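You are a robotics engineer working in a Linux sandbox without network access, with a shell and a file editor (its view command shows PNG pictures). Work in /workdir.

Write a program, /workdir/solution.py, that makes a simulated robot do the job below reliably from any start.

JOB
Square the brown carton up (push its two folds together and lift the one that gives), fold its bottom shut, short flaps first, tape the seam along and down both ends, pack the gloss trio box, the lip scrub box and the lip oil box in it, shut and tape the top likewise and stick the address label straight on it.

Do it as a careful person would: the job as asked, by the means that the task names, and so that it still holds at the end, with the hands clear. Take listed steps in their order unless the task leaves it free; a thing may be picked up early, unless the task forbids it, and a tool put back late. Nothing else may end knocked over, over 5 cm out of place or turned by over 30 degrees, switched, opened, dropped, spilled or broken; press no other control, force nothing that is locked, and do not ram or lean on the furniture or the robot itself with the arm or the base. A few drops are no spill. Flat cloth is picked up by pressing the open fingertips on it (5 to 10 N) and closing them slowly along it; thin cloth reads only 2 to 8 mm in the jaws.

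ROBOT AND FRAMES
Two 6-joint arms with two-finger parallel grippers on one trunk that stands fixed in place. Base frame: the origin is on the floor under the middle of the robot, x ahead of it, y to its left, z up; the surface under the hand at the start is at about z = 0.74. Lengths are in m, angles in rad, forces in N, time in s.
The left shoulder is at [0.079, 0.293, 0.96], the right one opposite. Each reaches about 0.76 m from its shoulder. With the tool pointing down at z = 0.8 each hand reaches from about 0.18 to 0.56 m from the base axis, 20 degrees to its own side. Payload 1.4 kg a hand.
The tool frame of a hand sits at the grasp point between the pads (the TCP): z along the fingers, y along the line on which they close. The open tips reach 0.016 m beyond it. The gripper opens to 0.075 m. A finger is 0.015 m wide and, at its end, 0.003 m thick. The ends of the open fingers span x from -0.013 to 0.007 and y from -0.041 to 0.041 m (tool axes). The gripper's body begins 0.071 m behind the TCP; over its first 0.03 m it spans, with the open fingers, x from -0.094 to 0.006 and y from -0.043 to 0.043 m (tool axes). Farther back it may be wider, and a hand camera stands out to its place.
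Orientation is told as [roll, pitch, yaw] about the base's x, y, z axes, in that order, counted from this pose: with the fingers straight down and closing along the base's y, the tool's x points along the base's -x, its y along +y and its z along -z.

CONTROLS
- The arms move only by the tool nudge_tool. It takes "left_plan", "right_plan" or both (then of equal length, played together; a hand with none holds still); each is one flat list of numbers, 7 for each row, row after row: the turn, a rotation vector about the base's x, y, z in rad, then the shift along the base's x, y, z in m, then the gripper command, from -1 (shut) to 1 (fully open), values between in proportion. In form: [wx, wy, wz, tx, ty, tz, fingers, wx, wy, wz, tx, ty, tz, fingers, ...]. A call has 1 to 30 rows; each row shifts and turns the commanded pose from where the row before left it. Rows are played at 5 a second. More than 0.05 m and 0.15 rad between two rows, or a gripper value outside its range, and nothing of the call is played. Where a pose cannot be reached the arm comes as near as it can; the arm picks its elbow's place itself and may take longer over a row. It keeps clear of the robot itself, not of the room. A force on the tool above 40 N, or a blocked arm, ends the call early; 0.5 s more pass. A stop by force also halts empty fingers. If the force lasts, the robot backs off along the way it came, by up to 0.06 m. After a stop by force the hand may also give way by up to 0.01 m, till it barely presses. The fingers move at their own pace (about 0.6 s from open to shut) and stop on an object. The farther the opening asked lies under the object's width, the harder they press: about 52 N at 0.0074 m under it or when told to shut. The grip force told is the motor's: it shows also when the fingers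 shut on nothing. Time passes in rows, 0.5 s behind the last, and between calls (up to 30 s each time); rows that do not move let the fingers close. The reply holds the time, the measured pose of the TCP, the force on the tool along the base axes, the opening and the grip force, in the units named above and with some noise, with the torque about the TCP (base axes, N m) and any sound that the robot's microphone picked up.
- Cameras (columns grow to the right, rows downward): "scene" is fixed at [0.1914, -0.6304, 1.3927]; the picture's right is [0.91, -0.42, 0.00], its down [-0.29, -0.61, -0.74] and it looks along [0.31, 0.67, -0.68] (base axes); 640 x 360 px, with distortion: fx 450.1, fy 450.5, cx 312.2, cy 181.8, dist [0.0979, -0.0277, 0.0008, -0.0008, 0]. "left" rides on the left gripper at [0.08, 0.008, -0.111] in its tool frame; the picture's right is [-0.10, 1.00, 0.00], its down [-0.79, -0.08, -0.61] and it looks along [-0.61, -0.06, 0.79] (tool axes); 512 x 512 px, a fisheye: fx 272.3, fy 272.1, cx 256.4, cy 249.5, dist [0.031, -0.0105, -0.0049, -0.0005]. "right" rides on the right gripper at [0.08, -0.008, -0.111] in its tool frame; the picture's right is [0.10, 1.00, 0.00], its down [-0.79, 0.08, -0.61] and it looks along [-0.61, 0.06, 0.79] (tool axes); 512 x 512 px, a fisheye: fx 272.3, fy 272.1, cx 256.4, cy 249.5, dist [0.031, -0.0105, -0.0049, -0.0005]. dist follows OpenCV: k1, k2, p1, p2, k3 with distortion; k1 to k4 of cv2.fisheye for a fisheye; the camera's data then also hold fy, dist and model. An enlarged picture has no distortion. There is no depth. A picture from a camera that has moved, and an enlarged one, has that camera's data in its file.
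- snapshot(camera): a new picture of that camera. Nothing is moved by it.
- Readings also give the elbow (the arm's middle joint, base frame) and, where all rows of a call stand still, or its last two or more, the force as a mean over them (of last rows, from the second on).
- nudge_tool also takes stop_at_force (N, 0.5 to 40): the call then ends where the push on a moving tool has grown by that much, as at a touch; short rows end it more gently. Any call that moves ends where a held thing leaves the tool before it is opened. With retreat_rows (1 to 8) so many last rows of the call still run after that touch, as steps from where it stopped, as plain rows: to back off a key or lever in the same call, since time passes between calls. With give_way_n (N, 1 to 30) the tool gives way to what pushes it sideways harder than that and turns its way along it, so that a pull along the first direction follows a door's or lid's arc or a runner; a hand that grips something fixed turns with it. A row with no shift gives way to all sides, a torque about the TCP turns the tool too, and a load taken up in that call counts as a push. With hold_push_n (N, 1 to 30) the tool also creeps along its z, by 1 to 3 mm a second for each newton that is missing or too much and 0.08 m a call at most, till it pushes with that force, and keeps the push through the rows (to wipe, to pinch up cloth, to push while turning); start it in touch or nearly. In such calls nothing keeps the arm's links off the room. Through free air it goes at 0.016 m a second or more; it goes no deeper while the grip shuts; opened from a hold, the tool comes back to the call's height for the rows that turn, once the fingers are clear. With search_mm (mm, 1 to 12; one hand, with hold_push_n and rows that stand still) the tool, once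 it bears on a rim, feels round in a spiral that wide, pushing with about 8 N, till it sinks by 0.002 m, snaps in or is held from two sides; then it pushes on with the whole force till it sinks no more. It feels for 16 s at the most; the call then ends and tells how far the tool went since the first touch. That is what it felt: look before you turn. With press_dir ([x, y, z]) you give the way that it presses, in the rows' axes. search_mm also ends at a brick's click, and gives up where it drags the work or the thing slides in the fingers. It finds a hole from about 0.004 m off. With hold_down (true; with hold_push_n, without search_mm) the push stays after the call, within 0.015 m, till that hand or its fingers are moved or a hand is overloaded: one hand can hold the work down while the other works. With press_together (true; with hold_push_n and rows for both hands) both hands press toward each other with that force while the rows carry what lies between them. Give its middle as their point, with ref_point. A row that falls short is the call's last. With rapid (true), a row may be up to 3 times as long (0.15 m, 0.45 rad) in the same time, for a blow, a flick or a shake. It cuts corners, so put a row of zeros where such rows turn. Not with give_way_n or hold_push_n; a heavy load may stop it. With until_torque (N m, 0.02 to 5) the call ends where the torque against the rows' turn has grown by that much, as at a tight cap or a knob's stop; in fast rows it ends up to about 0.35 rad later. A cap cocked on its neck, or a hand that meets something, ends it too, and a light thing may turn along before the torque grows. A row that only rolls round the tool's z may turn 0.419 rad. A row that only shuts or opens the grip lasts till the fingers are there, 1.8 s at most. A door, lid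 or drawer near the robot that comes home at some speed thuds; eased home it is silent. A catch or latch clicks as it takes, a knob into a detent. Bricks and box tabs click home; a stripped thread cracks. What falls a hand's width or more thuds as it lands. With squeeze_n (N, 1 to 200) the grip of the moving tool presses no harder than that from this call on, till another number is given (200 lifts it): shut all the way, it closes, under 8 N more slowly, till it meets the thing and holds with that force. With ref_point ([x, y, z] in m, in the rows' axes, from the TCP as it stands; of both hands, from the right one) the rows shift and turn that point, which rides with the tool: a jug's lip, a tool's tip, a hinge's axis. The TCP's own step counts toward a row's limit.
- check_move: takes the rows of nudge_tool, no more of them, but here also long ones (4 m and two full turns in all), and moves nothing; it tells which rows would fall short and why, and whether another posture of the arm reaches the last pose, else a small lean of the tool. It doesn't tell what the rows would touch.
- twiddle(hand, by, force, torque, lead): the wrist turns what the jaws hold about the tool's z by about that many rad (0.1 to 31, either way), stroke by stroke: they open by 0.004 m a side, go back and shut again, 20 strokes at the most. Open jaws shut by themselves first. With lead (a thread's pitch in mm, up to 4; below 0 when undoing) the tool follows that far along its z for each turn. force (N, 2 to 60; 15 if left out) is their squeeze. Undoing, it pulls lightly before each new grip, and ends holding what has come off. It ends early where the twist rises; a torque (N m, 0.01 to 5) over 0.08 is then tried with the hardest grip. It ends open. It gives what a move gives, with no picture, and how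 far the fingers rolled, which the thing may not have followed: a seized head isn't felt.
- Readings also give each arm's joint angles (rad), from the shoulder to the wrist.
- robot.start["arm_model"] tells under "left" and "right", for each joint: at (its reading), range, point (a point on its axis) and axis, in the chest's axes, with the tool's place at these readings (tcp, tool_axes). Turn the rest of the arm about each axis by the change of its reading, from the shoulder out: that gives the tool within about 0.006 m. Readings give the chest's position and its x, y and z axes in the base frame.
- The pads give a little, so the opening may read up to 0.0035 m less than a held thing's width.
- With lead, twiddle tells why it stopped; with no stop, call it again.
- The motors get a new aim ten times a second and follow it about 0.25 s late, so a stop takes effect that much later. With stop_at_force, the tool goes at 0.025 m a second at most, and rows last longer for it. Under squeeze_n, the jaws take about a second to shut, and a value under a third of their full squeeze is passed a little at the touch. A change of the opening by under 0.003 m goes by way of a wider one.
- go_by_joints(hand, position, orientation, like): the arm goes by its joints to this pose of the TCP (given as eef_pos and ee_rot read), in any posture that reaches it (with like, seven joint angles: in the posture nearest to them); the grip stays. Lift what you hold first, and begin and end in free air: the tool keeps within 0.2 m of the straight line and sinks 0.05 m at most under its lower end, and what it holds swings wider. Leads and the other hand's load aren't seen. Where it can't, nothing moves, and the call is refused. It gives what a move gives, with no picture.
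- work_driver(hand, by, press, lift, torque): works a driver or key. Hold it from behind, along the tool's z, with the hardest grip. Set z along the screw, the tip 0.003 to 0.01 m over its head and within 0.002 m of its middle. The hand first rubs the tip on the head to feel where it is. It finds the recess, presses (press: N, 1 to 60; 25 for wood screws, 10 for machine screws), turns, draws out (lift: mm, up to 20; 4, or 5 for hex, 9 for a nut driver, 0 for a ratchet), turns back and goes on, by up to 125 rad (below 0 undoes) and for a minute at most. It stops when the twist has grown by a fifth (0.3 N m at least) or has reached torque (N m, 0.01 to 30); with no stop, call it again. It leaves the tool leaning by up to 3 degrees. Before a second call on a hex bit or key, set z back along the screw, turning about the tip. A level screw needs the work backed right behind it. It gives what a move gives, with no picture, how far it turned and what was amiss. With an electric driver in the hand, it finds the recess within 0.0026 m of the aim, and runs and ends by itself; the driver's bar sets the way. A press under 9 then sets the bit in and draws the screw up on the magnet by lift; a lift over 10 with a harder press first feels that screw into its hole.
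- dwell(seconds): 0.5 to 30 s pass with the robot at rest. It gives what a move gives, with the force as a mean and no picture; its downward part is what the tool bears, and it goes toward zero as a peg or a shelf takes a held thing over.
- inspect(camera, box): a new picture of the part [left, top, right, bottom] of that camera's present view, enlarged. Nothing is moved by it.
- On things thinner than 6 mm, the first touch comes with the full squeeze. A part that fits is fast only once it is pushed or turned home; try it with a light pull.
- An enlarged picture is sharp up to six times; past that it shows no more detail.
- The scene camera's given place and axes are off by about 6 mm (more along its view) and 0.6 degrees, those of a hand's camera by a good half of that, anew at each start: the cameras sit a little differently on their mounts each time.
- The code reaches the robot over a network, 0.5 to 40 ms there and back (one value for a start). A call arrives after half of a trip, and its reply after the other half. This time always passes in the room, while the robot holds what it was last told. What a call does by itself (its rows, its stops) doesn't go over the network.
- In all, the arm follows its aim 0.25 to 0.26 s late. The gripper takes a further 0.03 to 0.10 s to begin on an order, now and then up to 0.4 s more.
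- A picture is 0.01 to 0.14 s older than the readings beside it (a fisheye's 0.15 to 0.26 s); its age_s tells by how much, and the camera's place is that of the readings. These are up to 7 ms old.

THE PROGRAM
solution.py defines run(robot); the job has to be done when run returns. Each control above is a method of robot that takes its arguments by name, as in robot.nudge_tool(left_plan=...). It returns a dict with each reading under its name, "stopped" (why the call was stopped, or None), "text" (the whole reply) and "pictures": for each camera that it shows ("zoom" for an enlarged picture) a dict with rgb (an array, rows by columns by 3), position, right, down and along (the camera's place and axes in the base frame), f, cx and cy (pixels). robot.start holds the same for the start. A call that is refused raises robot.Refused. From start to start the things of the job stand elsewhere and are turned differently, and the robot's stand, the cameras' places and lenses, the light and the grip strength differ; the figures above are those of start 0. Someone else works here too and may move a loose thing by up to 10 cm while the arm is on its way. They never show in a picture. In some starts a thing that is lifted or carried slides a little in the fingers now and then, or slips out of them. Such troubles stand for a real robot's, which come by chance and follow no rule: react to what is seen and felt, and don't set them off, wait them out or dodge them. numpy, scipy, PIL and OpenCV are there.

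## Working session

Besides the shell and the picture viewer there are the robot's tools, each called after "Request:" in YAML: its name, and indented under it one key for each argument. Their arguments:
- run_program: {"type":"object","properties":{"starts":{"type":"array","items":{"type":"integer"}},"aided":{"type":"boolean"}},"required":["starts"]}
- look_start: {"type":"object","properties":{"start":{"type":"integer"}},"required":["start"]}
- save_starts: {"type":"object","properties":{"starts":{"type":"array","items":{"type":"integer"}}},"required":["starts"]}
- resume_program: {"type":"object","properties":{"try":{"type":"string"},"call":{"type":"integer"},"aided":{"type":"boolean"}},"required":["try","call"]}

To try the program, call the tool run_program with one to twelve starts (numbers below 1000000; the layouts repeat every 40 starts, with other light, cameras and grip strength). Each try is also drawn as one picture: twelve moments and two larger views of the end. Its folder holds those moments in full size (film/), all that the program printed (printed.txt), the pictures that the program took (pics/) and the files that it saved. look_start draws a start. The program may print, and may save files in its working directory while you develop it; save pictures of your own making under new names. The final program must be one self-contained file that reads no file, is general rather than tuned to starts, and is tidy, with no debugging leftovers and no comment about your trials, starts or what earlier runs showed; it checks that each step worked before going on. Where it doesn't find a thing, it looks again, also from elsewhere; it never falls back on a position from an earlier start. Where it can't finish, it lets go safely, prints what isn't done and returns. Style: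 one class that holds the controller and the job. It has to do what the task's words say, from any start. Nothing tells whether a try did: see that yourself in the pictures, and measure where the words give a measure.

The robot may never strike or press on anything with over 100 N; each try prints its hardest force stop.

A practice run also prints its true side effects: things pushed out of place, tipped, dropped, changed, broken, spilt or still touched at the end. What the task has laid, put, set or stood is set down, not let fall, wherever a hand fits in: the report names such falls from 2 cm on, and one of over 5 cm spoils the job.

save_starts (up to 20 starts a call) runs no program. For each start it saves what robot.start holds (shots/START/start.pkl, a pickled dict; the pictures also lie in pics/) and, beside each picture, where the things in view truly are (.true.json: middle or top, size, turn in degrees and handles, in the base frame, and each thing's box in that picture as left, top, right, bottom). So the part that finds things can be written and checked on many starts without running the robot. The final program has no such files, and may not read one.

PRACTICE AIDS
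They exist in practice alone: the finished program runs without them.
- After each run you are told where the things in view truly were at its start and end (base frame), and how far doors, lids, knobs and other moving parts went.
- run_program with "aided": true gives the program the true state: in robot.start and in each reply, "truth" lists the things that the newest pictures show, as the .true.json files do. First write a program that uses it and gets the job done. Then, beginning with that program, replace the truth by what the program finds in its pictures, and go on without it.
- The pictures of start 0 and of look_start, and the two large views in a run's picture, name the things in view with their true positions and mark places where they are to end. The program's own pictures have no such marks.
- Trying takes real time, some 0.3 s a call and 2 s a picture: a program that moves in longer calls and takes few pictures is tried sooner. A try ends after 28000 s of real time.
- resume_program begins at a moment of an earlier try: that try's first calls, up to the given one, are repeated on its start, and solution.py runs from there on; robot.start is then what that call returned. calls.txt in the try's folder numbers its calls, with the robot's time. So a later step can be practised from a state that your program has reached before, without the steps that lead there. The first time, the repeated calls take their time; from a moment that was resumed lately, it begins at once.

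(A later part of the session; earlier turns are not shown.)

```bash
cd /workdir; sed -n 1,330p src/e_job.py
```

```text
    # ------------------------------------------------------------ handling things

    def free_spot(self, wish, needs, margin, ignore=(), avoid=None, reach=1):
        """The place nearest to the wish, within the left arm's reach, where the balls `needs` find room on the table."""
        spots = at_height(wish, TABLE + .03) + square_grid(25, .01).reshape(-1, 3)
        centres, radii = spots[:, None] + needs[:, :3], needs[:, 3]
        gaps = [(box_gap(box, centres) - radii).min(1) for name, box in self.room.items()
                if not name.startswith(('table', *ignore))]
        gaps += [ball_gap((centres, radii), avoid)] if avoid else []
        lack = np.maximum(-np.min(gaps, 0), 0) + np.maximum(length((spots - ARMS['left'].root)[:, :2]) - reach, 0)
        return spots[np.argmin(length((spots - wish) * (2, 1, 0)) + 10 * lack + 99 * ~self.on_table(spots, margin))]

    def ease_of(self, h, name, grasps):
        box = self.room[name]
        return self.rate(h, [[on(box, grasp, .07), on(box, grasp)] for grasp in grasps], (name,)).max()

    def pick(self, h, name, grasps, *goals):
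        """Takes the thing by the grasp that suits it best, also at the goals, and lifts it."""
        for _ in range(4):
            box = self.room[name]
            grasp = self.choose(h, grasps, lambda grasp: [on(at, grasp, lift) for at in (box, *goals) for lift in (.06, 0)], (name,))
            self.go(h, on(box, grasp, .07))
            moved_by = self.recognize(name, [self.snap(h)])
            if moved_by is None:
                self.locate(name, h)
            elif moved_by < .025:
                break
        else:
            raise Trouble(f'the {name} is not where it was seen')
        box = self.room[name]
        self.move({h: on(box, grasp, .04)})
        self.settle(h)
        self.move({h: on(box, grasp)}, .05)
        self.jaws(h, -1)
        if abs(self.width(h) + .002 - 2 * (HANDLE if name == 'tape gun' else box).half[1]) > .007:
            raise Trouble(f'the {name} is not in the jaws')
        self.hold(h, name, self.room.pop(name), grasp)
        self.move({h: on(box, self.held[h].grasp, .06)}, .05)
        self.check_hold(h)

    def hold(self, h, name, origin, grasp):
        balls = balls_of(name)
        self.held[h] = Load(name, origin, grasp._replace(grip=-1),
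                            np.c_[(balls[:, :3] - grasp.p) @ grasp.R, balls[:, 3]], GUN_WEIGHT if name == 'tape gun' else .6)

    def check_hold(self, h):
        if self.width(h) < .01:
            (name, origin, grasp, _, _), (p, R) = self.held[h], self.pose(h)[:2]
            self.held[h] = None
            self.room[name] = Box(at_height(p - R @ grasp.R.T @ grasp.p, origin.c[2]), yawed(yaw_of(R @ grasp.R[0])), origin.half)
            raise Trouble(f'the {name} has slipped out of the jaws')

    def set_down(self, h, goal):
        """Lowers what is held from just over its place till it bears, and opens the jaws a little."""
        name, _, grasp, _, weight = self.held[h]
        self.check_hold(h)
        self.trim(h)
        self.move({h: on(goal, grasp, .02)}, .06)
        self.check_hold(h)
        if self.lag(h)[2] < -.014:
            raise Trouble(f'the {name} meets something on its way down')
        self.trim(h)
        self.move({h: on(goal, grasp, 0, -EZ * (weight + 2))}, .03, rest=2)
        self.held[h], self.room[name] = None, goal
        self.target[h] = self.target[h]._replace(wrench=np.zeros(6))
        self.jaws(h, -1)
        self.jaws(h, opening(self.width(h) + (.03 if name == 'tape gun' else .013)))

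    def put(self, h, goal):
        self.go(h, on(goal, self.held[h].grasp, .06), .6)
        self.set_down(h, goal)
        self.move({h: shifted(self.wanted(h), EZ * .07)})

    def slide(self, name, goal, holds, force):
        """Presses fingertips on the thing and draws it to the goal."""
        box = self.room[name]
        for h in holds:
            self.arrive(h, finger_on(h, box, holds[h], .035))
        self.move({h: [finger_on(h, box, holds[h]), finger_on(h, box, holds[h], 0, -EZ * force)] for h in holds}, .04)
        for share in np.linspace(0, 1, int(apart(box, goal) / .05) + 2)[1:]:
            self.move({h: finger_on(h, between(box, goal, share), holds[h], 0, -EZ * force) for h in holds}, .06)
            for h in holds:
                self.trim(h, [EZ])
        self.move({h: [finger_on(h, goal, holds[h]), finger_on(h, goal, holds[h], .04)] for h in holds})
        self.room[name] = goal

    def rake(self, name):
        """Draws a box that lies too far off toward the left arm."""
        box = self.room[name]
        ways = heading(yaw_of(HANDY - box.c) + vec(0, 15, -15, 30, -30, 45, -45, 60, -60)[:, None])
        swept = corners(box) + ways[:, None, None] * np.linspace(.03, .1, 5)[:, None, None]
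        gaps = [box_gap(solid, swept).min((1, 2)) for other, solid in self.room.items() if other not in (name, 'table')]
        way = ways[np.argmax(np.minimum(np.min(gaps, 0), .02) - np.arange(len(ways)) * .0008)]
        goal = box._replace(c=box.c + way * .09)
        point = -way @ box.R
        point = point * .55 / np.abs(point / box.half).max() + EZ * box.half[2]
        hold = self.choose('left', holds_at([point]), lambda hold: [
            finger_on('left', box, hold, .035), finger_on('left', box, hold), finger_on('left', goal, hold)], (name,))
        self.slide(name, goal, {'left': hold}, 3.5)

    def shift_box(self, name, reach, avoid=None):
        """Carries a box to a free spot within that reach; one that cannot be grasped is only drawn nearer."""
        if self.ease_of('left', name, grasps_on(name, LEANING)) < .25:
            return self.rake(name)
        spot = self.free_spot(HANDY, np.array([[0, 0, 0, .07]]), .05, (name,), avoid, reach)
        self.pick('left', name, grasps_on(name, LEANING))
        grasp, azimuth = self.held['left'].grasp, yaw_of(spot - ARMS['left'].root)
        goals = [Box(at_height(spot, TABLE + THINGS[name].half[2]), yawed(azimuth + yaw + flip), THINGS[name].half)
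                 for yaw in (0, 20, -20, 45, -45, 70, -70) for flip in symmetries(name)]
        self.put('left', self.choose('left', goals, lambda goal: [on(goal, grasp, .06), on(goal, grasp, .02)]))

    def park(self, name):
        """Sees to it that a box lies out of the carton's way."""
        for _ in range(5):
            if (box_gap(self.locate(name, 'left'), self.zone[0]) - self.zone[1]).min() > -.01:
                return
            self.shift_box(name, .56, self.zone)

    def fetch(self, name):
        """Takes a box from straight above, first bringing it to where that can be done."""
        for _ in range(6):
            self.locate(name, 'left')
            if self.ease_of('left', name, grasps_on(name, UPRIGHT)) > .4:
                return self.pick('left', name, grasps_on(name, UPRIGHT))
            self.shift_box(name, .43)
        raise Trouble(f'the {name} does not come within reach')

    # ------------------------------------------------------------ getting ready

    def survey(self):
        """Finds the table and the things on it, and gauges the arms."""
        self.room['unseen'] = block((.6, 0, TABLE), (.45, 1, .1))
        views = self.overview(GLANCES)
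        self.gauge_wood(views)
        self.chart_room(views)
        self.find('flat carton', views)
        gauges = [view for h in HANDS for view in self.gauge(h, self.room['flat carton'].c, 8)]
        self.calibrate(gauges, True)
        views += gauges
        self.calibrate(views, False)
        self.chart_room(views)
        for name in (*BOXES, 'label feeder', 'tape gun'):
            self.find(name, views)
        del self.room['unseen']
        self.gun_home = self.locate('tape gun', 'right')
        self.rest('right')
        self.locate('label feeder', 'left')

    def make_room(self):
        """Chooses the places for the work and takes the boxes out of them."""
        loose, flat, feeder = (*BOXES, 'flat carton'), self.room['flat carton'], self.room['label feeder']
        way_to_label = feeder.c - feeder.R[:, 1] * vec(.1, .15, .2)[:, None], np.zeros(3)
        for work, (wish, yaw, balls, margin, reach) in WORK.items():
            balls = np.c_[balls[:, :3] @ yawed(yaw).T, balls[:, 3]]
            wish = self.spots[wish].c if wish in WORK else vec(*wish, 0)
            spot = self.free_spot(wish, balls, margin, loose, way_to_label if work == 'long flaps' else None, reach)
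            self.spots[work] = Box(at_height(spot, flat.c[2]), yawed(yaw), flat.half)
        zone = [(self.spots[work], WORK[work].balls) for work in WORK]
        zone += [(between(flat, self.spots['squaring'], share), FLAT_BALLS) for share in (.2, .4, .6, .8)]
        zone += [(self.spots['long flaps'], np.array([[0, .15, 0, .09]]))]
        self.zone = np.vstack([box.c + balls[:, :3] @ box.R.T for box, balls in zone]), np.hstack([balls[:, 3] for _, balls in zone])
        for name in sorted(BOXES, key=lambda name: length(self.room[name].c - ARMS['left'].root)):
            self.park(name)

    def lay_flat(self):
        """Slides the flat carton to its place, with a fold toward each hand."""
        for _ in range(4):
            flat, goal = self.locate('flat carton', *HANDS), self.spots['squaring']
            if apart(flat, goal) < .035:
                return
            options = {h: holds_at([vec(k * x, y, .002) for x in (.16, .11, .06, -.06) for y in (0, -.09, .09)])
                       for h, k in zip(HANDS, (-1, 1))}
            places = [between(flat, goal, share) for share in (0, .5, 1)]
            holds = self.choose_pair(options, lambda h, hold: [finger_on(h, flat, hold, .035)]
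                                     + [finger_on(h, box, hold) for box in places], ('flat carton',))
            self.slide('flat carton', goal, holds, 5)
        raise Trouble('the flat carton does not come to its place')

    # ------------------------------------------------------------ the carton

    def square(self):
        """Pushes the folds together, lifts the right one and holds the tube over-folded till it has set square."""
        if self.carton and self.carton.skew < -80:
            c, R, _, _ = self.carton
            self.carton, self.room = None, {name: box for name, box in self.room.items() if not name.startswith('carton')}
            self.room['flat carton'] = Box(at_height(c, TABLE + .007), yawed(yaw_of(R[:, 0])), THINGS['flat carton'].half)
        if self.carton is None:
            self.lay_flat()
            self.set_carton(lying(self.room['flat carton'], -88))
        u, _, w = self.carton.R.T
        start = self.carton.skew + 90
        base = at_height(self.carton.c + u * .08 * sin(self.carton.skew), TABLE) - w * .01
        level = {h: 0 for h in HANDS}

        def left(lean, out=0, lift=0, force=None):
            p = base - u * (.113 + out) + EZ * (lift + level['left'])
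            return tip(p, turn(-w * lean * DEG) @ frame_zx(-EZ, -w), -1, force)

        def right(angle, lean, out=0, lift=0, force=None):
            p = base + u * (.114 + out) + mix(u, EZ, angle) * .16 + EZ * (lift + level['right'] - .003)
            return tip(p, turn(w * lean * DEG) @ frame_zx(-EZ, u), -1, force)

        left_lean, right_lean = np.interp(start, (22, 93), (25, 42)), np.interp(start, (0, 75), (20, 0))
        flat = start < 8
        start = 0 if flat else start
        self.arrive('left', left(left_lean, .015, .04))
        self.arrive('right', right(start, right_lean, .018, .04))
        self.move({'left': left(left_lean, .011, 0, -EZ * 2.5), 'right': right(start, right_lean, .015, 0, -EZ * 2.5 * flat)}, .04, rest=2)
        for h in HANDS if flat else ():
            level[h] = -self.lag(h)[2] + (.0005 if h == 'right' else 0)
        self.move({'right': right(start, right_lean, .015, .002)})
        base = base - u * .011
        self.move({'right': right(start, right_lean, -.002, .001, -u * 2)}, .04)
        for push, angle, left_lean, right_lean in ((15, 0, 25, 20), (15, 22, 25, 15), (22, 22, 25, 15), (9, 45, 30, 10),
                                                   (6, 75, 35, 0), (5, 93, 42, 0)):
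            if angle >= min(start, 93):
                force = push * unit(u * .22 + mix(u, EZ, angle) * .16)
                self.move({'left': left(left_lean, 0, 0, force - EZ * 3), 'right': right(angle, right_lean, 0, 0, -force)}, .08, .4)
        force = 9 * mix(u, EZ, 70)
        self.move({'left': left(42, 0, 0, force - EZ * 3), 'right': right(97, 0, 0, 0, -force)}, .08)
        self.move({'left': [left(38, .03, .06), left(25, .12, .19)]})
        self.move({'right': [right(angle, 0, 0, 0, -7 * mix(u, EZ, steep)) for angle, steep in ((118, 75), (139, 80))]}, .06)
        self.wait(7)
        self.move({'right': [right(118, 0, 0, 0, -2 * mix(u, EZ, 75)), right(100, 0, .005), right(80, 0, .015),
                             right(80, 0, .03, .045)]}, .08)
        states = [lying(Box(base + w * .01 + u * .08, np.c_[u, w, EZ], None), skew) for skew in (0, -35, -62, -87)]
        self.set_carton(states[0])
        self.see_carton(states[1:], skew=10)
        if abs(self.carton.skew) > 7:
            raise Trouble('the carton does not stay square')

    def roll_path(self, axis, half, squeeze, most, after, h, grasp):
        """One hand's waypoints for a quarter turn of the carton about the axis, which runs from left to right.

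        The hand turns along by `most`. The fingertips bear beside the carton's middle, toward the side that is to come up,
        so that its weight helps it round.
        """
        before, (lean, flip, pitch) = self.carton, grasp
        swing = wrap(yaw_of(after.R @ (axis @ before.R)) - yaw_of(axis))

        def way(angle, out=0, lift=0, push=0):
            across = heading(yaw_of(axis) + swing * angle / 90)
            inward, front = across if h == 'left' else -across, np.cross(EZ, across)
            height = (before.c[2] - TABLE) * cos(angle) + (after.c[2] - TABLE) * sin(angle)
            middle = at_height(before.c + (after.c - before.c) * angle / 90, TABLE + height + lift)
            ahead = mix(front, -EZ, pitch + min(angle, most))
            R = frame_zx(mix(inward, ahead, lean), -ahead * flip)
            return poke(middle - mix(front, -EZ, angle - 10) * .022 - inward * (half + out), R, inward, push * inward)._replace(grip=.1)

        return ([way(0, .04, .02), way(0, .015), way(0), way(0, push=squeeze)]
                + [way(angle, 0, .025, squeeze) for angle in range(0, 91, 15)] + [way(90, 0, .002, squeeze), way(90), way(90, .035)])

    def roll(self, axis, half, squeeze, yaws):
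        """Takes the carton between both hands and tips it forward by a quarter turn; its axis ends at one of the yaws."""
        options, plans = {}, []
        for h in HANDS:
            grasps = list(product((40, 47, 33, 54), (1, -1), (25, 15, 35, 5, 45, 55, 65)))
            scores = self.rate(h, [self.roll_path(axis, half, 0, 0, self.carton, h, grasp)[2:3] for grasp in grasps], ('arm',), .01)
            options[h] = [grasp for grasp, score in zip(grasps, scores) if score > min(.4, scores.max() - .2)]
        for most, yaw, spot in product((90, 77, 64), yaws, (self.spots['short flaps'], self.spots['long flaps'])):
            states = [settled(self.carton._replace(c=spot.c, R=yawed(yaw - yaw_of(axis)) @ turn(-axis * angle * DEG) @ self.carton.R))
                      for angle in (90, 0, 180)]
            path = partial(self.roll_path, axis, half, squeeze, most, states[0])
            score, grasps = self.rate_pair(options, path, ('carton',))
            plans.append((score - (90 - most) * .005, grasps, path, states))
            if score > .25:
                break
        score, grasps, path, states = max(plans, key=lambda plan: plan[0])
        if score < -.4:
            raise Trouble('the hands find no way to turn the carton')
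        paths = {h: path(h, grasps[h]) for h in HANDS}
        for h in HANDS:
            self.go(h, paths[h][0])
        self.move({h: paths[h][1] for h in HANDS})
        self.settle(*HANDS)
        for first, last, speed in ((2, 4, .04), (4, 12, .15), (12, 14, .06)):
            self.move({h: paths[h][first:last] for h in HANDS}, speed, .7)
        self.set_carton(faced_up(states[0]))
        self.see_carton([faced_up(state) for state in states[1:]], skew=2 if self.carton.flaps.max() > 60 else 10)

    def stand_up(self):
        if self.carton.R[2, 2] < .5:
            if self.carton.skew < -8:
                self.square()
            self.roll(self.carton.R[:, 0], .1135, 4.5, (ACROSS, ACROSS - 10))
        if self.carton.R[2, 2] < .5:
            raise Trouble('the carton does not stand up')

    def turn_over(self):
        """Gives the carton quarter turns about the axis through its long walls till it stands on its taped end."""
        for _ in range(4):
            if self.carton.R[2, 2] > .5 and self.carton.flaps[1].min() > 60:
                return
            axis = self.carton.R[:, 1]
            self.roll(-axis * np.sign(axis[1]), .0835, 7, (-106, -112, -100))
        raise Trouble('the carton does not turn over')

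    def place_carton(self, work):
        """Leads the carton by one of its upright long flaps to the place for that work."""
        for _ in range(4):
            start = Box(self.carton.c, self.carton.R, vec(.11, .08, 0))
            goal = Box(at_height(self.spots[work].c, start.c[2]), self.spots[work].R, start.half)
            if apart(start, goal) < .025:
                return
            grasps = []
            for along, lean, side, flip in product((0, -.045, .045), (0, -15, 15, -30, 30, -45, 45), (1, -1), (1, -1)):
                flap = mix(EZ, -EY * side, self.carton.flaps[0, 2 + (side < 0)])
                grasps.append(Way(vec(along, .0815 * side, .05) + flap * .062,
                                  frame_zy(mix(-flap, EX, lean), np.cross(flap, EX) * flip), 0))
            plans = {h: self.best_of(h, grasps, lambda grasp: [on(start, grasp, .04), on(start, grasp), on(goal, grasp),
                                                               on(goal, grasp, .04)], ('carton', 'arm')) for h in HANDS}
            h = max(HANDS, key=lambda h: plans[h][0] + .2 * (h == 'left'))
            score, grasp = plans[h]
            if score < -.45:
                raise Trouble('the hands find no way to lead the carton')
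            self.rest(OTHER[h])
            self.arrive(h, on(start, grasp, .04))
            self.move({h: on(start, grasp)}, .06)
            self.jaws(h, -1)
            pinch = grasp._replace(grip=-1)
            self.move({h: [on(between(start, goal, share), pinch, .005) for share in (0, .5, 1)]}, .08, .4)
            self.trim(h, [EZ])
            self.move({h: on(goal, pinch)})
            self.jaws(h, 0)
            self.move({h: on(goal, grasp, .05)})
            self.set_carton(self.carton._replace(c=goal.c, R=goal.R))
            self.see_carton(skew=2 if self.carton.flaps.max() > 60 else 6)
        raise Trouble('the carton does not come to its place')
```

```bash
cd /workdir; sed -n 330,709p src/e_job.py
```

```text
    def flap_way(self, kind, h, R, angle, out=0, force=None, radius=.06):
        """Shut fingers on the outside of the upper flap on that hand's side; a radius below 0 is on its wall."""
        inward, face = self.flap_axes(kind, h, angle)
        half, height = (.11, .0465) if kind == 'short' else (.08, .05)
        hinge = self.carton.c + EZ * height - inward * half
        return poke(hinge + mix(EZ, inward, angle) * radius - face * (BOARD + out), R, face, force)

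    def flap_axes(self, kind, h, angle):
        """The way into the carton from that flap's wall, and the way in which the flap folds at that angle."""
        inward = (self.carton.R[:, 0] if kind == 'short' else -self.carton.R[:, 1]) * (1 if h == 'left' else -1)
        return inward, mix(inward, -EZ, angle)

    def set_flaps(self, kind, angle):
        flaps = self.carton.flaps.copy()
        flaps[0, slice(0, 2) if kind == 'short' else slice(2, 4)] = angle
        self.set_carton(self.carton._replace(flaps=flaps))

    def fold_pair(self, kind, usual):
        """Folds two flaps down one after the other, while the other hand backs the opposite wall."""
        def push(h, R, *where):
            return self.flap_way(kind, h, R, *where)

        def back(h, R, out=0, force=None):
            return push(h, R, 0, out, force, -.02)

        def path(h, R):
            work, wait = [push(h, R, 0, .025), push(h, R, 0), push(h, R, 90)], [back(h, R, .025)] + [back(h, R, .005)] * 2
            return work + wait if h == 'right' else wait + work

        options = {}
        for h in HANDS:
            inward = self.flap_axes(kind, h, 0)[0]
            along = np.cross(EZ, inward)
            away = along * np.sign(along @ (self.carton.c - ARMS[h].root))
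            options[h] = [R for k in (0, .6, 1.2) for R in fan(inward * .9 + away * k - EZ, along, (13,), (0, 180, 30, -30, 150, 210))]
        Rs = self.choose_pair(options, path, ('carton upper ' + kind,))
        self.go('right', push('right', Rs['right'], 0, .025))
        self.go('left', back('left', Rs['left'], .025))
        for h, other in (('right', 'left'), ('left', 'right')):
            R, size, angle = Rs[h], usual, -6
            self.settle(*HANDS)
            self.move({h: push(h, R, 0), other: back(other, Rs[other])}, .06)
            for _ in range(12):
                aim = min(angle + 20, 90)
                inward, face = self.flap_axes(kind, h, aim)
                force = size * (face - mix(EZ, inward, aim) * .4 * cos(aim))
                self.move({h: push(h, R, aim, 0, force), other: back(other, Rs[other], 0, -inward * (force @ inward))}, .05)
                lag = self.lag(h) @ face
                self.trim(h, [face])
                self.trim(other, [inward])
                size, angle = np.clip(size + 150 * lag, usual * .5, usual * 1.6), max(aim - lag / .06 / DEG, 0)
                if aim == 90 and angle > 79:
                    break
            else:
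                raise Trouble(f'a {kind} flap does not go down')
            self.wait(4)
            self.move({h: [push(h, R, 65, 0, size * .3 * self.flap_axes(kind, h, 65)[1]), push(h, R, 40, .005),
                           push(h, R, 15, .02, None, .07), push(h, R, 0, .025)],
                       other: [back(other, Rs[other])] * 3 + [back(other, Rs[other], .025)]}, .08)
            if h == 'right':
                self.move({h: back(h, R, .025), other: push(other, Rs[other], 0, .025)})
        self.set_flaps(kind, 50)

    def sink_short_flaps(self):
        """Presses both short flaps far into the carton, so that they spring back no farther than level."""
        def push(h, option, angle, out=0, force=None):
            way = self.flap_way('short', h, option[0], angle, out, force, .062)
            return shifted(way, self.carton.R[:, 1] * option[1])

        options, sizes = {}, {h: 6 for h in HANDS}
        for h in HANDS:
            inward = self.flap_axes('short', h, 0)[0]
            options[h] = list(product(fan(mix(-EZ, inward, 22) + self.carton.R[:, 1] * .1, -inward, (10,)), (0, -.035)))
        chosen = self.choose_pair(options, lambda h, option: [push(h, option, angle) for angle in (20, 90, 115, 140)],
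                                  ('carton upper short',), .01)
        for h in HANDS:
            self.arrive(h, push(h, chosen[h], 30, .02))
        for angle in (45, 60, 75, 90, 105, 120, 130, 142):
            faces = {h: self.flap_axes('short', h, angle)[1] for h in HANDS}
            share = min((angle - 45) / 40, 1)
            self.move({h: push(h, chosen[h], angle, 0, share * sizes[h] * faces[h]) for h in HANDS}, .04)
            for h in HANDS:
                sizes[h] = np.clip(sizes[h] + 200 * share * self.lag(h) @ faces[h], 3, 12)
                self.trim(h, [faces[h]])
        self.wait(10)
        self.move({h: [push(h, chosen[h], 115, 0, 2.4 * self.flap_axes('short', h, 115)[1]), push(h, chosen[h], 85),
                       push(h, chosen[h], 50, .02), push(h, chosen[h], 20, .03)] for h in HANDS}, .07)
        self.set_flaps('short', 90)

    def fold_short_flaps(self):
        self.place_carton('short flaps')
        if self.carton.flaps[0, :2].min() < 35:
            self.fold_pair('short', 6)
        self.sink_short_flaps()
        self.see_carton(flaps=(10, 10, 3, 3))
        if self.carton.flaps[0, :2].min() < 78:
            raise Trouble('the short flaps do not stay down')

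    def fold_long_flaps(self):
        if self.carton.flaps[0, 2:].max() < 20:
            self.place_carton('long flaps')
        self.fold_pair('long', 9)
        self.see_carton(flaps=(3, 3, 10, 10))
        if self.carton.flaps[0, 2:].min() < 38:
            raise Trouble('the long flaps spring back too far')

    # ------------------------------------------------------------ taping

    def shift_gun(self, goal):
        self.pick('right', 'tape gun', gun_grasps(1), goal)
        self.put('right', goal)
        return self.locate('tape gun', 'right')

    def take_gun(self):
        """Takes the gun as it is held for taping, first turning it on the table if that grasp is out of reach."""
        gun, root = self.locate('tape gun', 'right'), ARMS['right'].root
        if self.ease_of('right', 'tape gun', gun_grasps(-1)) < .3:
            azimuth = yaw_of(gun.c - root) - 6
            R = yawed(azimuth + 78)
            wish = root + heading(azimuth) * min(length((gun.c - root)[:2]), .41) + R[:, 0] * .045
            spot = self.free_spot(wish, np.c_[GUN_BALLS[:, :3] @ R.T, GUN_BALLS[:, 3] + .03], .07, ('tape gun',))
            self.shift_gun(Box(at_height(spot, gun.c[2]), R, gun.half))
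        self.pick('right', 'tape gun', gun_grasps(-1))

    def put_gun_back(self):
        gun = self.locate('tape gun', 'right')
        for _ in range(3):
            if apart(gun, self.gun_home) < .03:
                return self.rest('right')
            gun = self.shift_gun(self.gun_home)
        raise Trouble('the tape gun does not come back to its place')

    def gun_way(self, along, over, pitch, force=None):
        """The roller that far along the seam from its middle and over the carton's top, the gun's nose pitched down."""
        ahead, grasp = -self.carton.R[:, 0], self.held['right'].grasp
        nose, up = -mix(ahead, EZ, pitch), mix(EZ, -ahead, pitch)
        return tip(self.carton.c + ahead * along + EZ * (TOP + over), np.c_[nose, up, np.cross(nose, up)] @ grasp.R, -1,
                   force, (ROLLER - grasp.p) @ grasp.R)

    def beside_gun(self, options, way_of, places):
        """The option for the left hand that leaves most room for the gun at these places."""
        return self.choose_pair({'left': options, 'right': [None]}, lambda h, option: [
            way_of(option) if h == 'left' else self.gun_way(*place) for place in places], ('carton',))['left']

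    def hold_long_flaps(self):
        """Presses both long flaps shut with the open left hand, near the seam's far end."""
        u, f, _ = self.carton.R.T
        p = self.carton.c + EZ * TOP - u * .06
        R = self.beside_gun([frame_zy(mix(-EZ, u, lean), f * k) for lean in (40, 35, 45, 30) for k in (1, -1)],
                            lambda R: tip(p + EZ * .004, R, .3), [(-.07, .012, 75), (-.02, .012, 78)])
        self.arrive('left', tip(p + EZ * .075, R, 1))
        hold = tip(p + EZ * .004, R, .3, -EZ * 16)
        self.move({'left': [tip(p + EZ * .045, R, 1), tip(p + EZ * .025, R, .6, -EZ * 10), hold]}, .03)
        if self.lag('left')[2] < -.014:
            raise Trouble('the long flaps do not go down')
        self.set_flaps('long', 90)
        return hold

    def hold_beside_seam(self):
        """Takes the left hand off the seam's far end and sets it beside the part that is taped."""
        u, f, _ = self.carton.R.T
        self.move({'left': [self.wanted('left'), shifted(self.wanted('left'), (EZ - u) * .03)]}, .05)
        p = self.carton.c + EZ * TOP + f * .06 + u * .03
        R = self.beside_gun(fan(u * .5 - f * .5 - EZ, f), lambda R: poke(p, R, -EZ),
                            [(-.02, .012, 78), (.03, .012, 62), (.07, .012, 47), (.113, .012, 40), (.125, -.05, 50)])
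        self.arrive('left', poke(p + EZ * .03, R, -EZ))
        hold = poke(p, R, -EZ, -EZ * 12)
        self.move({'left': [poke(p, R, -EZ), hold]}, .04)
        return hold

    def roll_on(self, hold, along, over, pitch, push=None, pull=0):
        """One step with the gun, pushing against the carton and pulling on the tape; tells where the roller has got to."""
        ahead = -self.carton.R[:, 0]
        force = np.zeros(3) + pull + (0 if push is None else push)
        way = self.gun_way(along, over, pitch, force)
        self.move({'right': way, 'left': hold._replace(force=hold.force - ahead * (force @ ahead))}, .04, .3)
        self.check_hold('right')
        lag = self.lag('right', way.at)
        self.trim('right', [] if push is None else [unit(push)], way.at)
        return along - lag @ ahead, over - lag[2]

    def lay_tape(self):
        """Rolls the tape up one end, along the seam and down the other end, and cuts it."""
        ahead, hold = -self.carton.R[:, 0], self.hold_long_flaps()
        for along in (-.165, -.15, -.138):
            self.roll_on(hold, along, -.045, 72)
        wall = self.roll_on(hold, -.1255, -.045, 72, ahead * 5)[0]
        for over in (-.035, -.025, -.015, -.005):
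            self.roll_on(hold, wall, over, 72, ahead * 4, EZ * 2)
        self.roll_on(hold, wall, .01, 72, ahead, EZ * 2)
        self.roll_on(hold, wall + .004, .02, 72, None, EZ + ahead * .5)
        self.roll_on(hold, wall + .014, .018, 72)
        self.roll_on(hold, wall + .017, .012, 72, -EZ * 4)
        for along, pitch in ((-.1, 74), (-.085, 75), (-.065, 76), (-.043, 78), (-.02, 78)):
            self.roll_on(hold, along + wall + .1255, .012, pitch, -EZ * 5, ahead * 2)
        hold = self.hold_beside_seam()
        for along, pitch in ((.005, 71), (.03, 62), (.05, 54), (.07, 47), (.09, 42)):
            along, top = self.roll_on(hold, along + wall + .1255, .012, pitch, -EZ * 5, ahead * 1.5)
        for aim in np.arange(along + .006, wall + .265, .006):
            along, over = self.roll_on(hold, aim, top, 40, -EZ * np.interp(aim - wall, (.235, .26), (3.5, 7)), ahead * 1.5)
            if over < top - .009:
                break
        self.heard = ''
        for depth in (.024, .036, .048, .06):
            along, over = self.roll_on(hold, along, min(top - depth, over), 40, -ahead * 4, -EZ)
        for pitch in (48, 56, 64, 72):
            if 'snap' not in self.heard:
                along, over = self.roll_on(hold, along, top - .06, pitch, -ahead * 3, -EZ)
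        if 'snap' not in self.heard:
            raise Trouble('the tape is not cut')
        self.bias['right'] = np.zeros(6)
        self.move({'right': [self.gun_way(along + .035, top - .055, 48), self.gun_way(along + .035, .05, 55)]}, .08)
        self.move({'left': [self.wanted('left'), shifted(self.wanted('left'), EZ * .04)]})

    def tape(self):
        """Tapes the upper end, once more if the tape has gaps, and lays the gun down."""
        for _ in range(3):
            if self.carton.flaps[0, 2:].min() > 72 and self.is_taped():
                return
            self.rest('left')
            self.take_gun()
            self.go('right', self.gun_way(-.18, -.03, 72), .6)
            self.see_gun_in_hand()
            self.move({'right': self.gun_way(-.175, -.04, 72)}, .04)
            self.settle('right')
            self.lay_tape()
            self.rest('left')
            self.put('right', self.held['right'].origin)
            self.see_carton(flaps=(.1, .1, 6, 6))
        if not self.is_taped():
            print('The tape has gaps.')

    # ------------------------------------------------------------ packing and labelling

    def pack(self, name):
        """Lays a box in the carton; the hand passes the flaps' rim with its broad palm first, then with its camera."""
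        if length(self.room[name].c - self.carton.c) < .15 and self.is_packed(name):
            del self.room[name]
            return
        self.place_carton('packing')
        self.rest('right')
        self.fetch(name)
        grasp, (across, over), half = self.held['left'].grasp, STOWAGE[name], THINGS[name].half
        c, R, _, _ = self.carton
        lean_axis, rim = np.cross(unit(at_height(c - ARMS['left'].root, 0)), EZ), c[2] + .05 + FLAP

        def goal_of(option):
            return Box(c + R @ vec(0, across, over + half[2] - .0465), R @ yawed(option[1]), half)

        def path(option):
            last = on(goal_of(option), grasp, .02)
            return [Way(at_height(last.p + last.R[:, 0] * ahead - R[:, 1] * across * inward, max(rim + height, last.p[2])),
                        turn(lean_axis * option[0] * share * DEG) @ last.R)
                    for height, ahead, inward, share in ((.055, .01, .5, 1), (-.02, .02, .5, .5), (-.075, .02, .5, 0),
                                                         (-.088, -.008, .3, 0), (-.125, -.008, 0, 0))]

        option = self.choose('left', list(product((0, 10, 20, 30), symmetries(name))), path, ('carton',))
        ways = path(option)
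        self.arrive('left', ways[0], .6)
        self.check_hold('left')
        try:
            self.move({'left': ways[1:3]}, .08)
            if self.lag('left')[2] < -.014:
                raise Trouble('the hand meets the rim of the carton')
            self.trim('left')
            self.move({'left': ways[3:]}, .06)
            self.set_down('left', goal_of(option))
        finally:
            ways = [on(goal_of(option), grasp._replace(grip=None), .02)] + ways[:0:-1]
            self.move({'left': [way for way in ways if way.p[2] > self.pose('left').p[2]] + path(option)[:1]})
        if not self.is_packed(name):
            raise Trouble(f'the {name} is not seen in the carton')
        del self.room[name]
        self.see_carton()

    def label(self):
        """Takes the label off its feeder by the free end, lays it on the carton's top and presses it down."""
        self.rest('right')
        feeder = self.locate('label feeder', 'left')

        def pinch(R, back, lift=0, grip=0):
            return tip(feeder.c + feeder.R @ (LABEL.c - EY * (.043 + back)) + EZ * lift, feeder.R @ R, grip)

        def lay(R, angle, lift=0):
            edge = place.c + place.R[:, 0] * .057
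            return tip(edge + mix(-place.R[:, 0], EZ, angle) * .1 + EZ * lift, place.R @ yawed(-90) @ R, -1)

        place = Box(self.carton.c + self.carton.R @ vec(0, .032, TOP), self.carton.R, THINGS['label'].half)
        R = self.choose('left', [frame_zy(mix(EY, -EZ, pitch), EZ * k) for pitch in (27, 22, 33) for k in (1, -1)],
                        lambda R: [pinch(R, .04), pinch(R, 0), pinch(R, 0, .09), lay(R, 42, .05), lay(R, 5)],
                        ('label feeder', 'carton upper'))
        self.go('left', pinch(R, .045))
        self.move({'left': pinch(R, .03)}, .04)
        self.settle('left')
        self.move({'left': pinch(R, 0)}, .03)
        self.jaws('left', -1)
        self.move({'left': [pinch(R, -back, lift, -1) for back, lift in ((.003, .02), (.01, .05), (.02, .09), (0, .15))]}, .04)
        self.move({'left': lay(R, 42, .06)}, .08, .4)
        self.settle('left')
        for angle, lift in ((42, .015), (36, 0), (20, 0), (5, 0)):
            self.move({'left': lay(R, angle, lift)}, .03)
            self.trim('left', [] if lift else [EZ])
        u, f, _ = place.R.T
        Q = self.choose('right', fan(f * .5 - u * .3 - EZ, f), lambda Q: [
            poke(place.c + u * along + EZ * lift, Q, -EZ) for along, lift in ((.01, .04), (.01, 0), (.04, 0))], ('carton upper',))

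        def dab(along, across):
            p = place.c + u * along + f * across
            return [poke(p + EZ * .02, Q, -EZ), poke(p, Q, -EZ), poke(p, Q, -EZ, -EZ * 6)]

        self.arrive('right', shifted(dab(.01, 0)[0], EZ * .02))
        self.move({'right': dab(.01, 0)}, .04)
        self.jaws('left', -.7)
        self.move({'left': [shifted(self.wanted('left'), shift) for shift in (-u * .03, EZ * .04 - u * .06)]}, .03)
        self.rest('left')
        last = dab(.01, 0)
        for spot in ((.042, .02), (.042, -.02), (-.012, -.02), (-.012, .02), (-.043, .02), (-.043, -.02)):
            self.move({'right': last[1::-1] + dab(*spot)}, .06, rest=2)
            last = dab(*spot)
        self.move({'right': last[1::-1] + [shifted(last[0], EZ * .03)]})
        self.see_carton()

    # ------------------------------------------------------------ the job

    def steps(self):
        def shut(end):
            return [(f"fold the {end}'s short flaps", self.fold_short_flaps), (f"fold the {end}'s long flaps", self.fold_long_flaps),
                    (f'tape the {end}', self.tape)]

        return [('find the things', self.survey), ('make room', self.make_room), ('square the carton up', self.square),
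                ('stand the carton bottom up', self.stand_up), *shut('bottom'),
                ('turn the carton over', self.turn_over),
                *[(f'pack the {name}', lambda name=name: self.pack(name)) for name in BOXES], *shut('top'),
                ('put the tape gun back', self.put_gun_back), ('stick the label on', self.label)]

    def withdraw(self):
        """Backs the hands off, puts back what they hold and brings them to rest."""
        for h in HANDS:
            with suppress(Trouble):
                if self.held[h]:
                    self.check_hold(h)
            self.stay(h, -1 if self.held[h] else opening(self.width(h) + .012))
            p, R = self.pose(h)[:2]
            with suppress(Trouble):
                self.jaws(h, self.target[h].grip)
                if self.clearance(h, self.target[h].q, ignore=('arm',)) < .02:
                    self.move({h: Way(p + EZ * .04 - R[:, 2] * .03, R)}, .06)
        for h in sorted(HANDS, key=lambda h: bool(self.held[h])):
            with suppress(Trouble):
                if self.held[h]:
                    self.put(h, self.held[h].origin)
                self.rest(h)

    def attempt(self, name, step):
        for _ in range(3):
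            try:
                step()
                return True
            except (Trouble, self.robot.Refused) as trouble:
                print(f'Trying to {name}: {trouble}.')
            self.withdraw()
            if any(self.held.values()):
                break
            if self.carton:
                with suppress(Trouble):
                    self.see_carton([self.carton._replace(flaps=vec(stage, self.carton.flaps[1])) for stage in STAGES], 6, 12)
        return False

    def work(self):
        steps = self.steps()
        while steps and self.attempt(*steps[0]):
            steps.pop(0)
        self.withdraw()
        if steps:
            print('Not done:', '; '.join(name for name, _ in steps))


def run(robot):
    Packer(robot).work()
```

```bash
cd /workdir; cat src/d_see.py
```

```text
    # ------------------------------------------------------------ looking

    def view_of(self, h):
        picture, (p, R) = self.reading['pictures'][h], self.read_pose(h)
        axes = np.c_[picture['right'], picture['down'], picture['along']]
        self.mount[h] = Camera((picture['position'] - p) @ R, R.T @ axes,
                               [picture[k] for k in ('f', 'fy', 'cx', 'cy')] + list(picture['dist']))
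        view = View(h, inverse(ARMS[h], p, R)[0], self.mount[h], np.log(picture['rgb'].astype(np.float32) + 8))
        camera, blind = self.camera(view), blind_spots(view.mount, opening(self.width(h)), view.image.shape[:2])
        centres, radii = self.balls(OTHER[h])
        sizes = 1.2 * camera.lens[0] * (radii + .012) / length(centres - camera.p)
        for pixel, size in zip(project(camera, centres), sizes):
            cv2.circle(blind, pixel.astype(int), int(size), 1, -1)
        view.image[blind > 0] = np.nan
        return view

    def snap(self, h):
        self.wait(.5)
        self.reading = {**self.reading, **self.robot.snapshot(camera=h)}
        return self.view_of(h)

    def camera(self, view):
        return camera_of(view, self.error[view.hand])

    def perch(self, h, azimuth, pitch, z=1.01):
        """A waypoint high over the near part of the table; the azimuth counts outward."""
        out = heading(azimuth if h == 'left' else -azimuth)
        return Way(at_height(ARMS[h].root + out * .26, z), frame_zx(mix(-EZ, out, pitch), -out), 1)

    def rest(self, h):
        self.go(h, self.perch(h, -5 if h == 'left' else 25, 15))

    def glance(self, h, azimuth, pitch):
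        self.go(h, self.perch(h, azimuth, pitch))
        return self.snap(h)

    def view_ways(self, h, centre, leans, distances):
        """Waypoints within easy reach from which the camera looks at the centre."""
        draws = self.rng.uniform((0, 0, leans[0], distances[0]), (360, 360, leans[1], distances[1]), (2500, 4))
        ways = [gaze_at(centre, mix(-EZ, heading(a), lean), distance, heading(b)) for a, b, lean, distance in draws]
        score = self.rate(h, [[way] for way in ways], room=.045)
        ways = [way for way, x in zip(ways, score) if x > min(.7, score.max() - .1)]
        if score.max() < .3:
            raise Trouble(f'the {h} camera cannot be brought near enough')
        return ways, np.array([inverse(self.arm[h], way.p, way.R)[0] for way in ways])

    def look(self, h, points, leans=(0, 60), ignore=(), side=EZ):
        """A picture, rather from that side, in which as many of the points as may be are in clear sight."""
        centre = points.mean(0)
        ways, q = self.view_ways(h, centre, leans, length(points - centre).max() + vec(.13, .33))
        blind = cv2.dilate(blind_spots(self.mount[h], 1, (512, 512)), np.ones((25, 25)))
        cameras = [carried(self.mount[h], way.p, way.R) for way in ways]
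        pixels = np.array([project(camera, points) for camera in cameras])
        columns, rows = np.moveaxis(np.clip(pixels, 10, 501).astype(int), -1, 0)
        lost = (blind[rows, columns] > 0) | (np.abs(pixels - 256) > 246).any(-1)
        solids = [box for name, box in self.room.items() if not name.startswith(('table', *ignore))]
        lost |= np.array([hidden(camera.p, points, solids) for camera in cameras])
        rays = np.array([camera.p - centre for camera in cameras])
        cost = lost.mean(1) + .12 * np.abs(q - self.target[h].q).max(1) + .7 * length(rays) - .3 * unit(rays) @ side
        self.go(h, ways[cost.argmin()])
        return self.snap(h)

    def tints_at(self, view, points, solids=()):
        camera = self.camera(view)
        found = tints(colours(cv2.blur(view.image, (3, 3)), project(camera, points))) - self.wood[view.hand]
        found[hidden(camera.p, points, solids)] = np.nan
        return found

    def chart(self, views, colour, points):
        """How like the colour each point is, from -.5 to .5; 0 where it is not seen."""
        total, weights = 0, 1e-4
        for view in views:
            like = likeness(self.tints_at(view, points, [self.room['trunk']]), colour) - .5
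            weight = np.isfinite(like) * unit(self.camera(view).p - points)[..., 2] ** 4
            total, weights = total + np.nan_to_num(like) * weight, weights + weight
        return (total / weights).astype(np.float32)

    def seek(self, name, views, guess, within, turns=None):
        """Where the thing's colours are best seen round the guess, and how well."""
        thing = THINGS[name]
        cell = .0035 + .015 * min(thing.half[:2])
        points = square_grid(int((within + thing.half.max()) / cell), cell) + guess.c
        allowed = length(points - guess.c) < within
        charts = [self.chart(views, mark.colour, points + EZ * mark.middle[2]) for mark in thing.marks]
        if name == 'table':
            charts = [np.maximum(charts[0], -.1)]
        else:
            allowed &= self.on_table(points, 0)
        yaws = yaw_of(guess.R[:, 0]) + vec(*(thing.turns if turns is None else turns))
        score, index, yaw = best_match(charts, cell, thing.marks, yaws, allowed)
        return Box(points.reshape(-1, 3)[index], yawed(yaw), thing.half), score

    def fit(self, views, names, model, spreads, reach, wobble=WOBBLE):
        images = [(view.image, cut_out(view.image, self.wood[view.hand], names) if names else view.image) for view in views]
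        return fit_edges(images, [self.camera(view) for view in views], model, spreads, reach, self.rng, wobble)

    def fit_thing(self, name, box, views, spread, reach, wobble=WOBBLE):
        """The thing's box, shifted and turned so that its edges lie on those in the pictures, and the fit."""
        def box_at(x):
            return Box(box.c + vec(x[0], x[1], 0), yawed(x[2]) @ box.R, box.half)

        def model(x, eye):
            edges, solids = THINGS[name].shape((eye - box.c) @ box.R)
            c, R, _ = box_at(x)
            return placed(edges, c, R), [moved(solid, c, R) for solid in solids]

        fit = self.fit(views, THINGS[name].colours, model, vec(1, 1, .7 / box.half[0] / DEG) * spread, reach, wobble)
        return box_at(fit.x), fit

    def gauge(self, h, centre, count):
        """Pictures of the centre from postures that differ as much as they can."""
        ways, q = self.view_ways(h, centre, (0, 52), (.25, .4))
        J = np.array([np.c_[jacobian(self.arm[h], x), np.eye(6)[:, :2] * .5] for x in q]) * vec(10, 10, 10, 3, 3, 3)[:, None]
        known, chosen, views = np.eye(8), [], []
        for _ in range(count):
            gains = known + np.swapaxes(J, 1, 2) @ J
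            chosen.append(np.argmax(np.linalg.slogdet(gains)[1] - 9 * np.isin(range(len(q)), chosen)))
            known = gains[chosen[-1]]
        for i in sorted(chosen, key=lambda i: q[i, 5]):
            self.go(h, ways[i])
            views.append(self.snap(h))
        self.rest(h)
        return views

    def calibrate(self, views, anew):
        """Finds the errors of the arms and their cameras from pictures of the flat carton."""
        start, sights = self.room['flat carton'], []
        for view in views:
            box = self.seek('flat carton', [view], start, .1, range(-16, 17, 4))[0] if anew else start
            fit = self.fit_thing('flat carton', box, [view], 1e-6, 40 if anew else 20, WOBBLE * (12 if anew else 2.5))[1]
            if np.nanmean(fit.support) > .2 and np.isfinite(fit.support).mean() > .45:
                doubt = np.linalg.inv(fit.information[3:, 3:] + np.eye(6) * 1e3) + np.diag(WOBBLE * .7) ** 2
                camera = carried(fit.cameras[0], -box.c @ box.R, box.R.T)
                sights.append((view, camera, np.linalg.cholesky(np.linalg.inv(doubt))))
        if min(sum(sight[0].hand == h for sight in sights) for h in HANDS) < 5:
            raise Trouble('the flat carton is not seen well enough to gauge the arms')

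        def unpack(x):
            box = Box(start.c + vec(x[0], x[1], 0) * .1, yawed(x[2] * 20) @ start.R, start.half)
            return box, dict(zip(HANDS, x[3:].reshape(2, -1) * ERROR_SPREADS))

        def misses(x):
            (box, error), rows = unpack(x), []
            for view, camera, weights in sights:
                seen, due = carried(camera, box.c, box.R), camera_of(view, error[view.hand])
                rows.append(np.r_[(due.p - seen.p) @ seen.R, turn_of(seen.R.T @ due.R)] @ weights)
            return np.array(rows)

        x = np.zeros(3 + 2 * len(ERROR_SPREADS))
        J = np.stack([(misses(step) - misses(x)) * 100 for step in np.eye(len(x)) * .01], -1)
        for _ in range(15):
            miss = misses(x)
            trust = 1 / (1 + (length(miss) / max(5, 1.5 * np.median(length(miss)))) ** 2)
            weighted = (J * trust[:, None, None]).reshape(-1, len(x))
            x -= np.linalg.solve(weighted.T @ weighted + np.eye(len(x)), weighted.T @ (miss * trust[:, None]).ravel() + x)
        self.room['flat carton'], self.error = unpack(x)
        for h in HANDS:
            self.arm[h] = arm_of(h, self.error[h])
            self.stay(h, 1)
        return length(miss)

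    def on_table(self, points, margin):
        table = self.table_top
        return (np.abs((points - table.c) @ table.R)[..., :2] < table.half[:2] - margin).all(-1)

    def chart_room(self, views):
        """Finds the table, with the walls and the clutter beside it, and the leaflet."""
        self.table_top = c, R, half = self.seek('table', views, block((.55, -.15, TABLE), (0, 0, 0)), .3)[0]
        self.room['side wall'] = moved(block((.3, half[1] + .2, 0), (1, .2, 1)), c, R)
        self.room['rear wall'] = moved(block((half[0] + .2, 0, 0), (.2, 1, 1)), c, R)
        self.room['clutter'] = moved(block((0, -half[1] - .3, 0), (.4, .24, .12)), c, R)
        c, R, _ = self.seek('leaflet', views, Box(c + R[:, 0] * .14, R @ yawed(-90), half), .16)[0]
        self.room['leaflet'] = moved(block((0, .02, .16), (.23, .025, .17)), c, R @ turn(-34 * DEG * EX))

    def gauge_wood(self, views):
        """The tint of the table's wood in each camera: it is brighter than most of what lies before the robot."""
        for h in HANDS:
            found = np.vstack([self.tints_at(view, square_grid(30, .01) * (.7, 1.2, 0) + (.45, -.12, TABLE)).reshape(-1, 3)
                               for view in views if view.hand == h])
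            found = found[np.isfinite(found[:, 0])]
            low, high = np.percentile(found[:, 0], (55, 90))
            self.wood[h] = self.wood[h] + np.median(found[(found[:, 0] > low) & (found[:, 0] < high)], 0)

    def overview(self, glances):
        self.rest('right')
        views = []
        for h in HANDS:
            views += [self.glance(h, *aim) for aim in glances[h]]
            self.rest(h)
        return views

    def find(self, name, views):
        """Seeks a thing all over the table, in further pictures if need be."""
        R = self.room[name].R if name in self.room else self.table_top.R @ yawed(-90)
        guess = Box(self.table_top.c + EZ * THINGS[name].half[2], R, THINGS[name].half)
        for glances in (None, FURTHER_GLANCES):
            views += self.overview(glances) if glances else []
            box, score = self.seek(name, views, guess, .7)
            if score > (.2 if name == 'label feeder' else .3):
                self.room[name] = box
                return
        raise Trouble(f'the {name} is not found')

    def recognize(self, name, views):
        """Takes the thing's place from pictures that show it from near by; tells whether it was where it was thought."""
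        before = self.room[name]
        box, score = self.seek(name, views, before, .13)
        box, fit = self.fit_thing(name, box, views, *((.004, 14) if name in BOXES else (.008, 24)))
        if score < .24 or np.nanmean(fit.support) < .15:
            return None
        self.room[name] = box
        return apart(before, box)

    def locate(self, name, *hands):
        """Looks at a thing from near by, again if it has been moved, and all over the table if it is gone."""
        for _ in range(4):
            moved_by = self.recognize(name, [self.look(h, corners(self.room[name]), ignore=[name]) for h in hands])
            if moved_by is None:
                self.find(name, self.overview(GLANCES))
            elif moved_by < .045:
                return self.room[name]
        raise Trouble(f'the {name} is not seen clearly')

    def see_gun_in_hand(self):
        """Corrects the grasp by what the gun has slid and turned in the jaws."""
        view, (name, _, grasp, _, _), (p, R) = self.snap('right'), self.held['right'], self.pose('right')[:2]

        def grasp_at(x):
            return grasp._replace(p=grasp.p + vec(x[0], 0, x[1]), R=turn(EY * x[2] * DEG) @ grasp.R)

        def model(x, eye):
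            axes = R @ grasp_at(x).R.T
            return placed(GUN_EDGES, p - axes @ grasp_at(x).p, axes), []

        fit = self.fit([view], [], model, vec(.005, .004, 1.5), 40, WOBBLE / 3)
        self.hold('right', name, self.held['right'].origin, grasp_at(fit.x))

    def set_carton(self, carton):
        self.carton = carton
        self.room.pop('flat carton', None)
        self.room.update(panels(carton))

    def fit_carton(self, guess, views, skew, flaps):
        """How well a carton near the guess fits the pictures, and that carton; skew and flaps are these angles' spreads."""
        def carton_at(x):
            return settled(Carton(guess.c + vec(x[0], x[1], 0), yawed(x[2]) @ guess.R, guess.skew + x[3],
                                  guess.flaps + vec(x[4:], OPEN)))

        def model(x, eye):
            boxes = panels(carton_at(x)).values()
            return edges_of(boxes, .016), boxes

        fit = self.fit(views, [], model, np.r_[.02, .02, 8, skew, np.ones(4) * flaps], 80)
        points = model(fit.x, None)[0].points
        cells = np.vstack([np.rint(project(camera, points) / 20) + 1000 * i for i, camera in enumerate(fit.cameras)])
        support = np.full(len(cells), np.nan)
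        np.fmax.at(support, np.unique(cells, axis=0, return_inverse=True)[1].ravel(), fit.support)
        return np.nanmean(support), carton_at(fit.x)

    def see_carton(self, others=(), skew=2, flaps=3):
        """Takes the carton's place and angles from new pictures; it may also be in one of the other states."""
        for _ in range(3):
            states = [self.carton, *others]
            points = np.vstack([corners(box) for box in panels(self.carton).values()])
            views = [self.look(h, points, (25, 65), ['carton']) for h in HANDS]
            fits = [self.fit_carton(state, views, skew, flaps) for state in states]
            if max(support for support, _ in fits) < .45:
                for c, R, *angles in states * (24 // len(states)):
                    x, y, yaw = self.rng.normal(size=3) * (.06, .06, 12)
                    fits.append(self.fit_carton(Carton(c + vec(x, y, 0), yawed(yaw) @ R, *angles), views, skew, flaps))
            support, carton = max(fits, key=lambda fit: fit[0])
            self.set_carton(carton)
            if support > .38 and length(carton.c - states[0].c) < .05 and length(turn_of(carton.R @ states[0].R.T)) < .5:
                return views
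        raise Trouble('the carton is not seen clearly')

    def bare_seam(self):
        """For places 5 mm apart, along the seam and down both ends: whether they look like the card beside them."""
        (c, R, _, _), contrast = self.carton, np.nan
        along, across = np.meshgrid(np.linspace(-.145, .145, 59), (-.045, -.011, .011, .045))
        points = c + np.stack([np.clip(along, -.114, .114), across, TOP - np.maximum(np.abs(along) - .114, 0)], -1) @ R.T
        for h, k in zip(HANDS, (-1, 1)):
            view = self.look(h, points[:, along[0] * k > .02].reshape(-1, 3), (25, 65), side=R[:, 0] * k * 4 + EZ * 2)
            tint = self.tints_at(view, points, [Box(c, R, vec(.113, .083, .053))])
            contrast = np.fmax(contrast, length((tint[1:3] - tint[::3]) * (.3, 1, 1)).min(0))
        return contrast < .08

    def is_taped(self):
        return np.convolve(self.bare_seam(), np.ones(3)).max() < 3

    def is_packed(self, name):
        """Whether the box's colour is seen inside the carton."""
        c, R, _, _ = self.carton
        points = c + square_grid(20, .005) * (1, .7, 0) @ R.T
        view = self.look('left', points[::8, ::8].reshape(-1, 3), (0, 25))
        like = likeness(self.tints_at(view, points, panels(self.carton).values()), THINGS[name].colours[0])
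        return np.nansum(like) > 25
```

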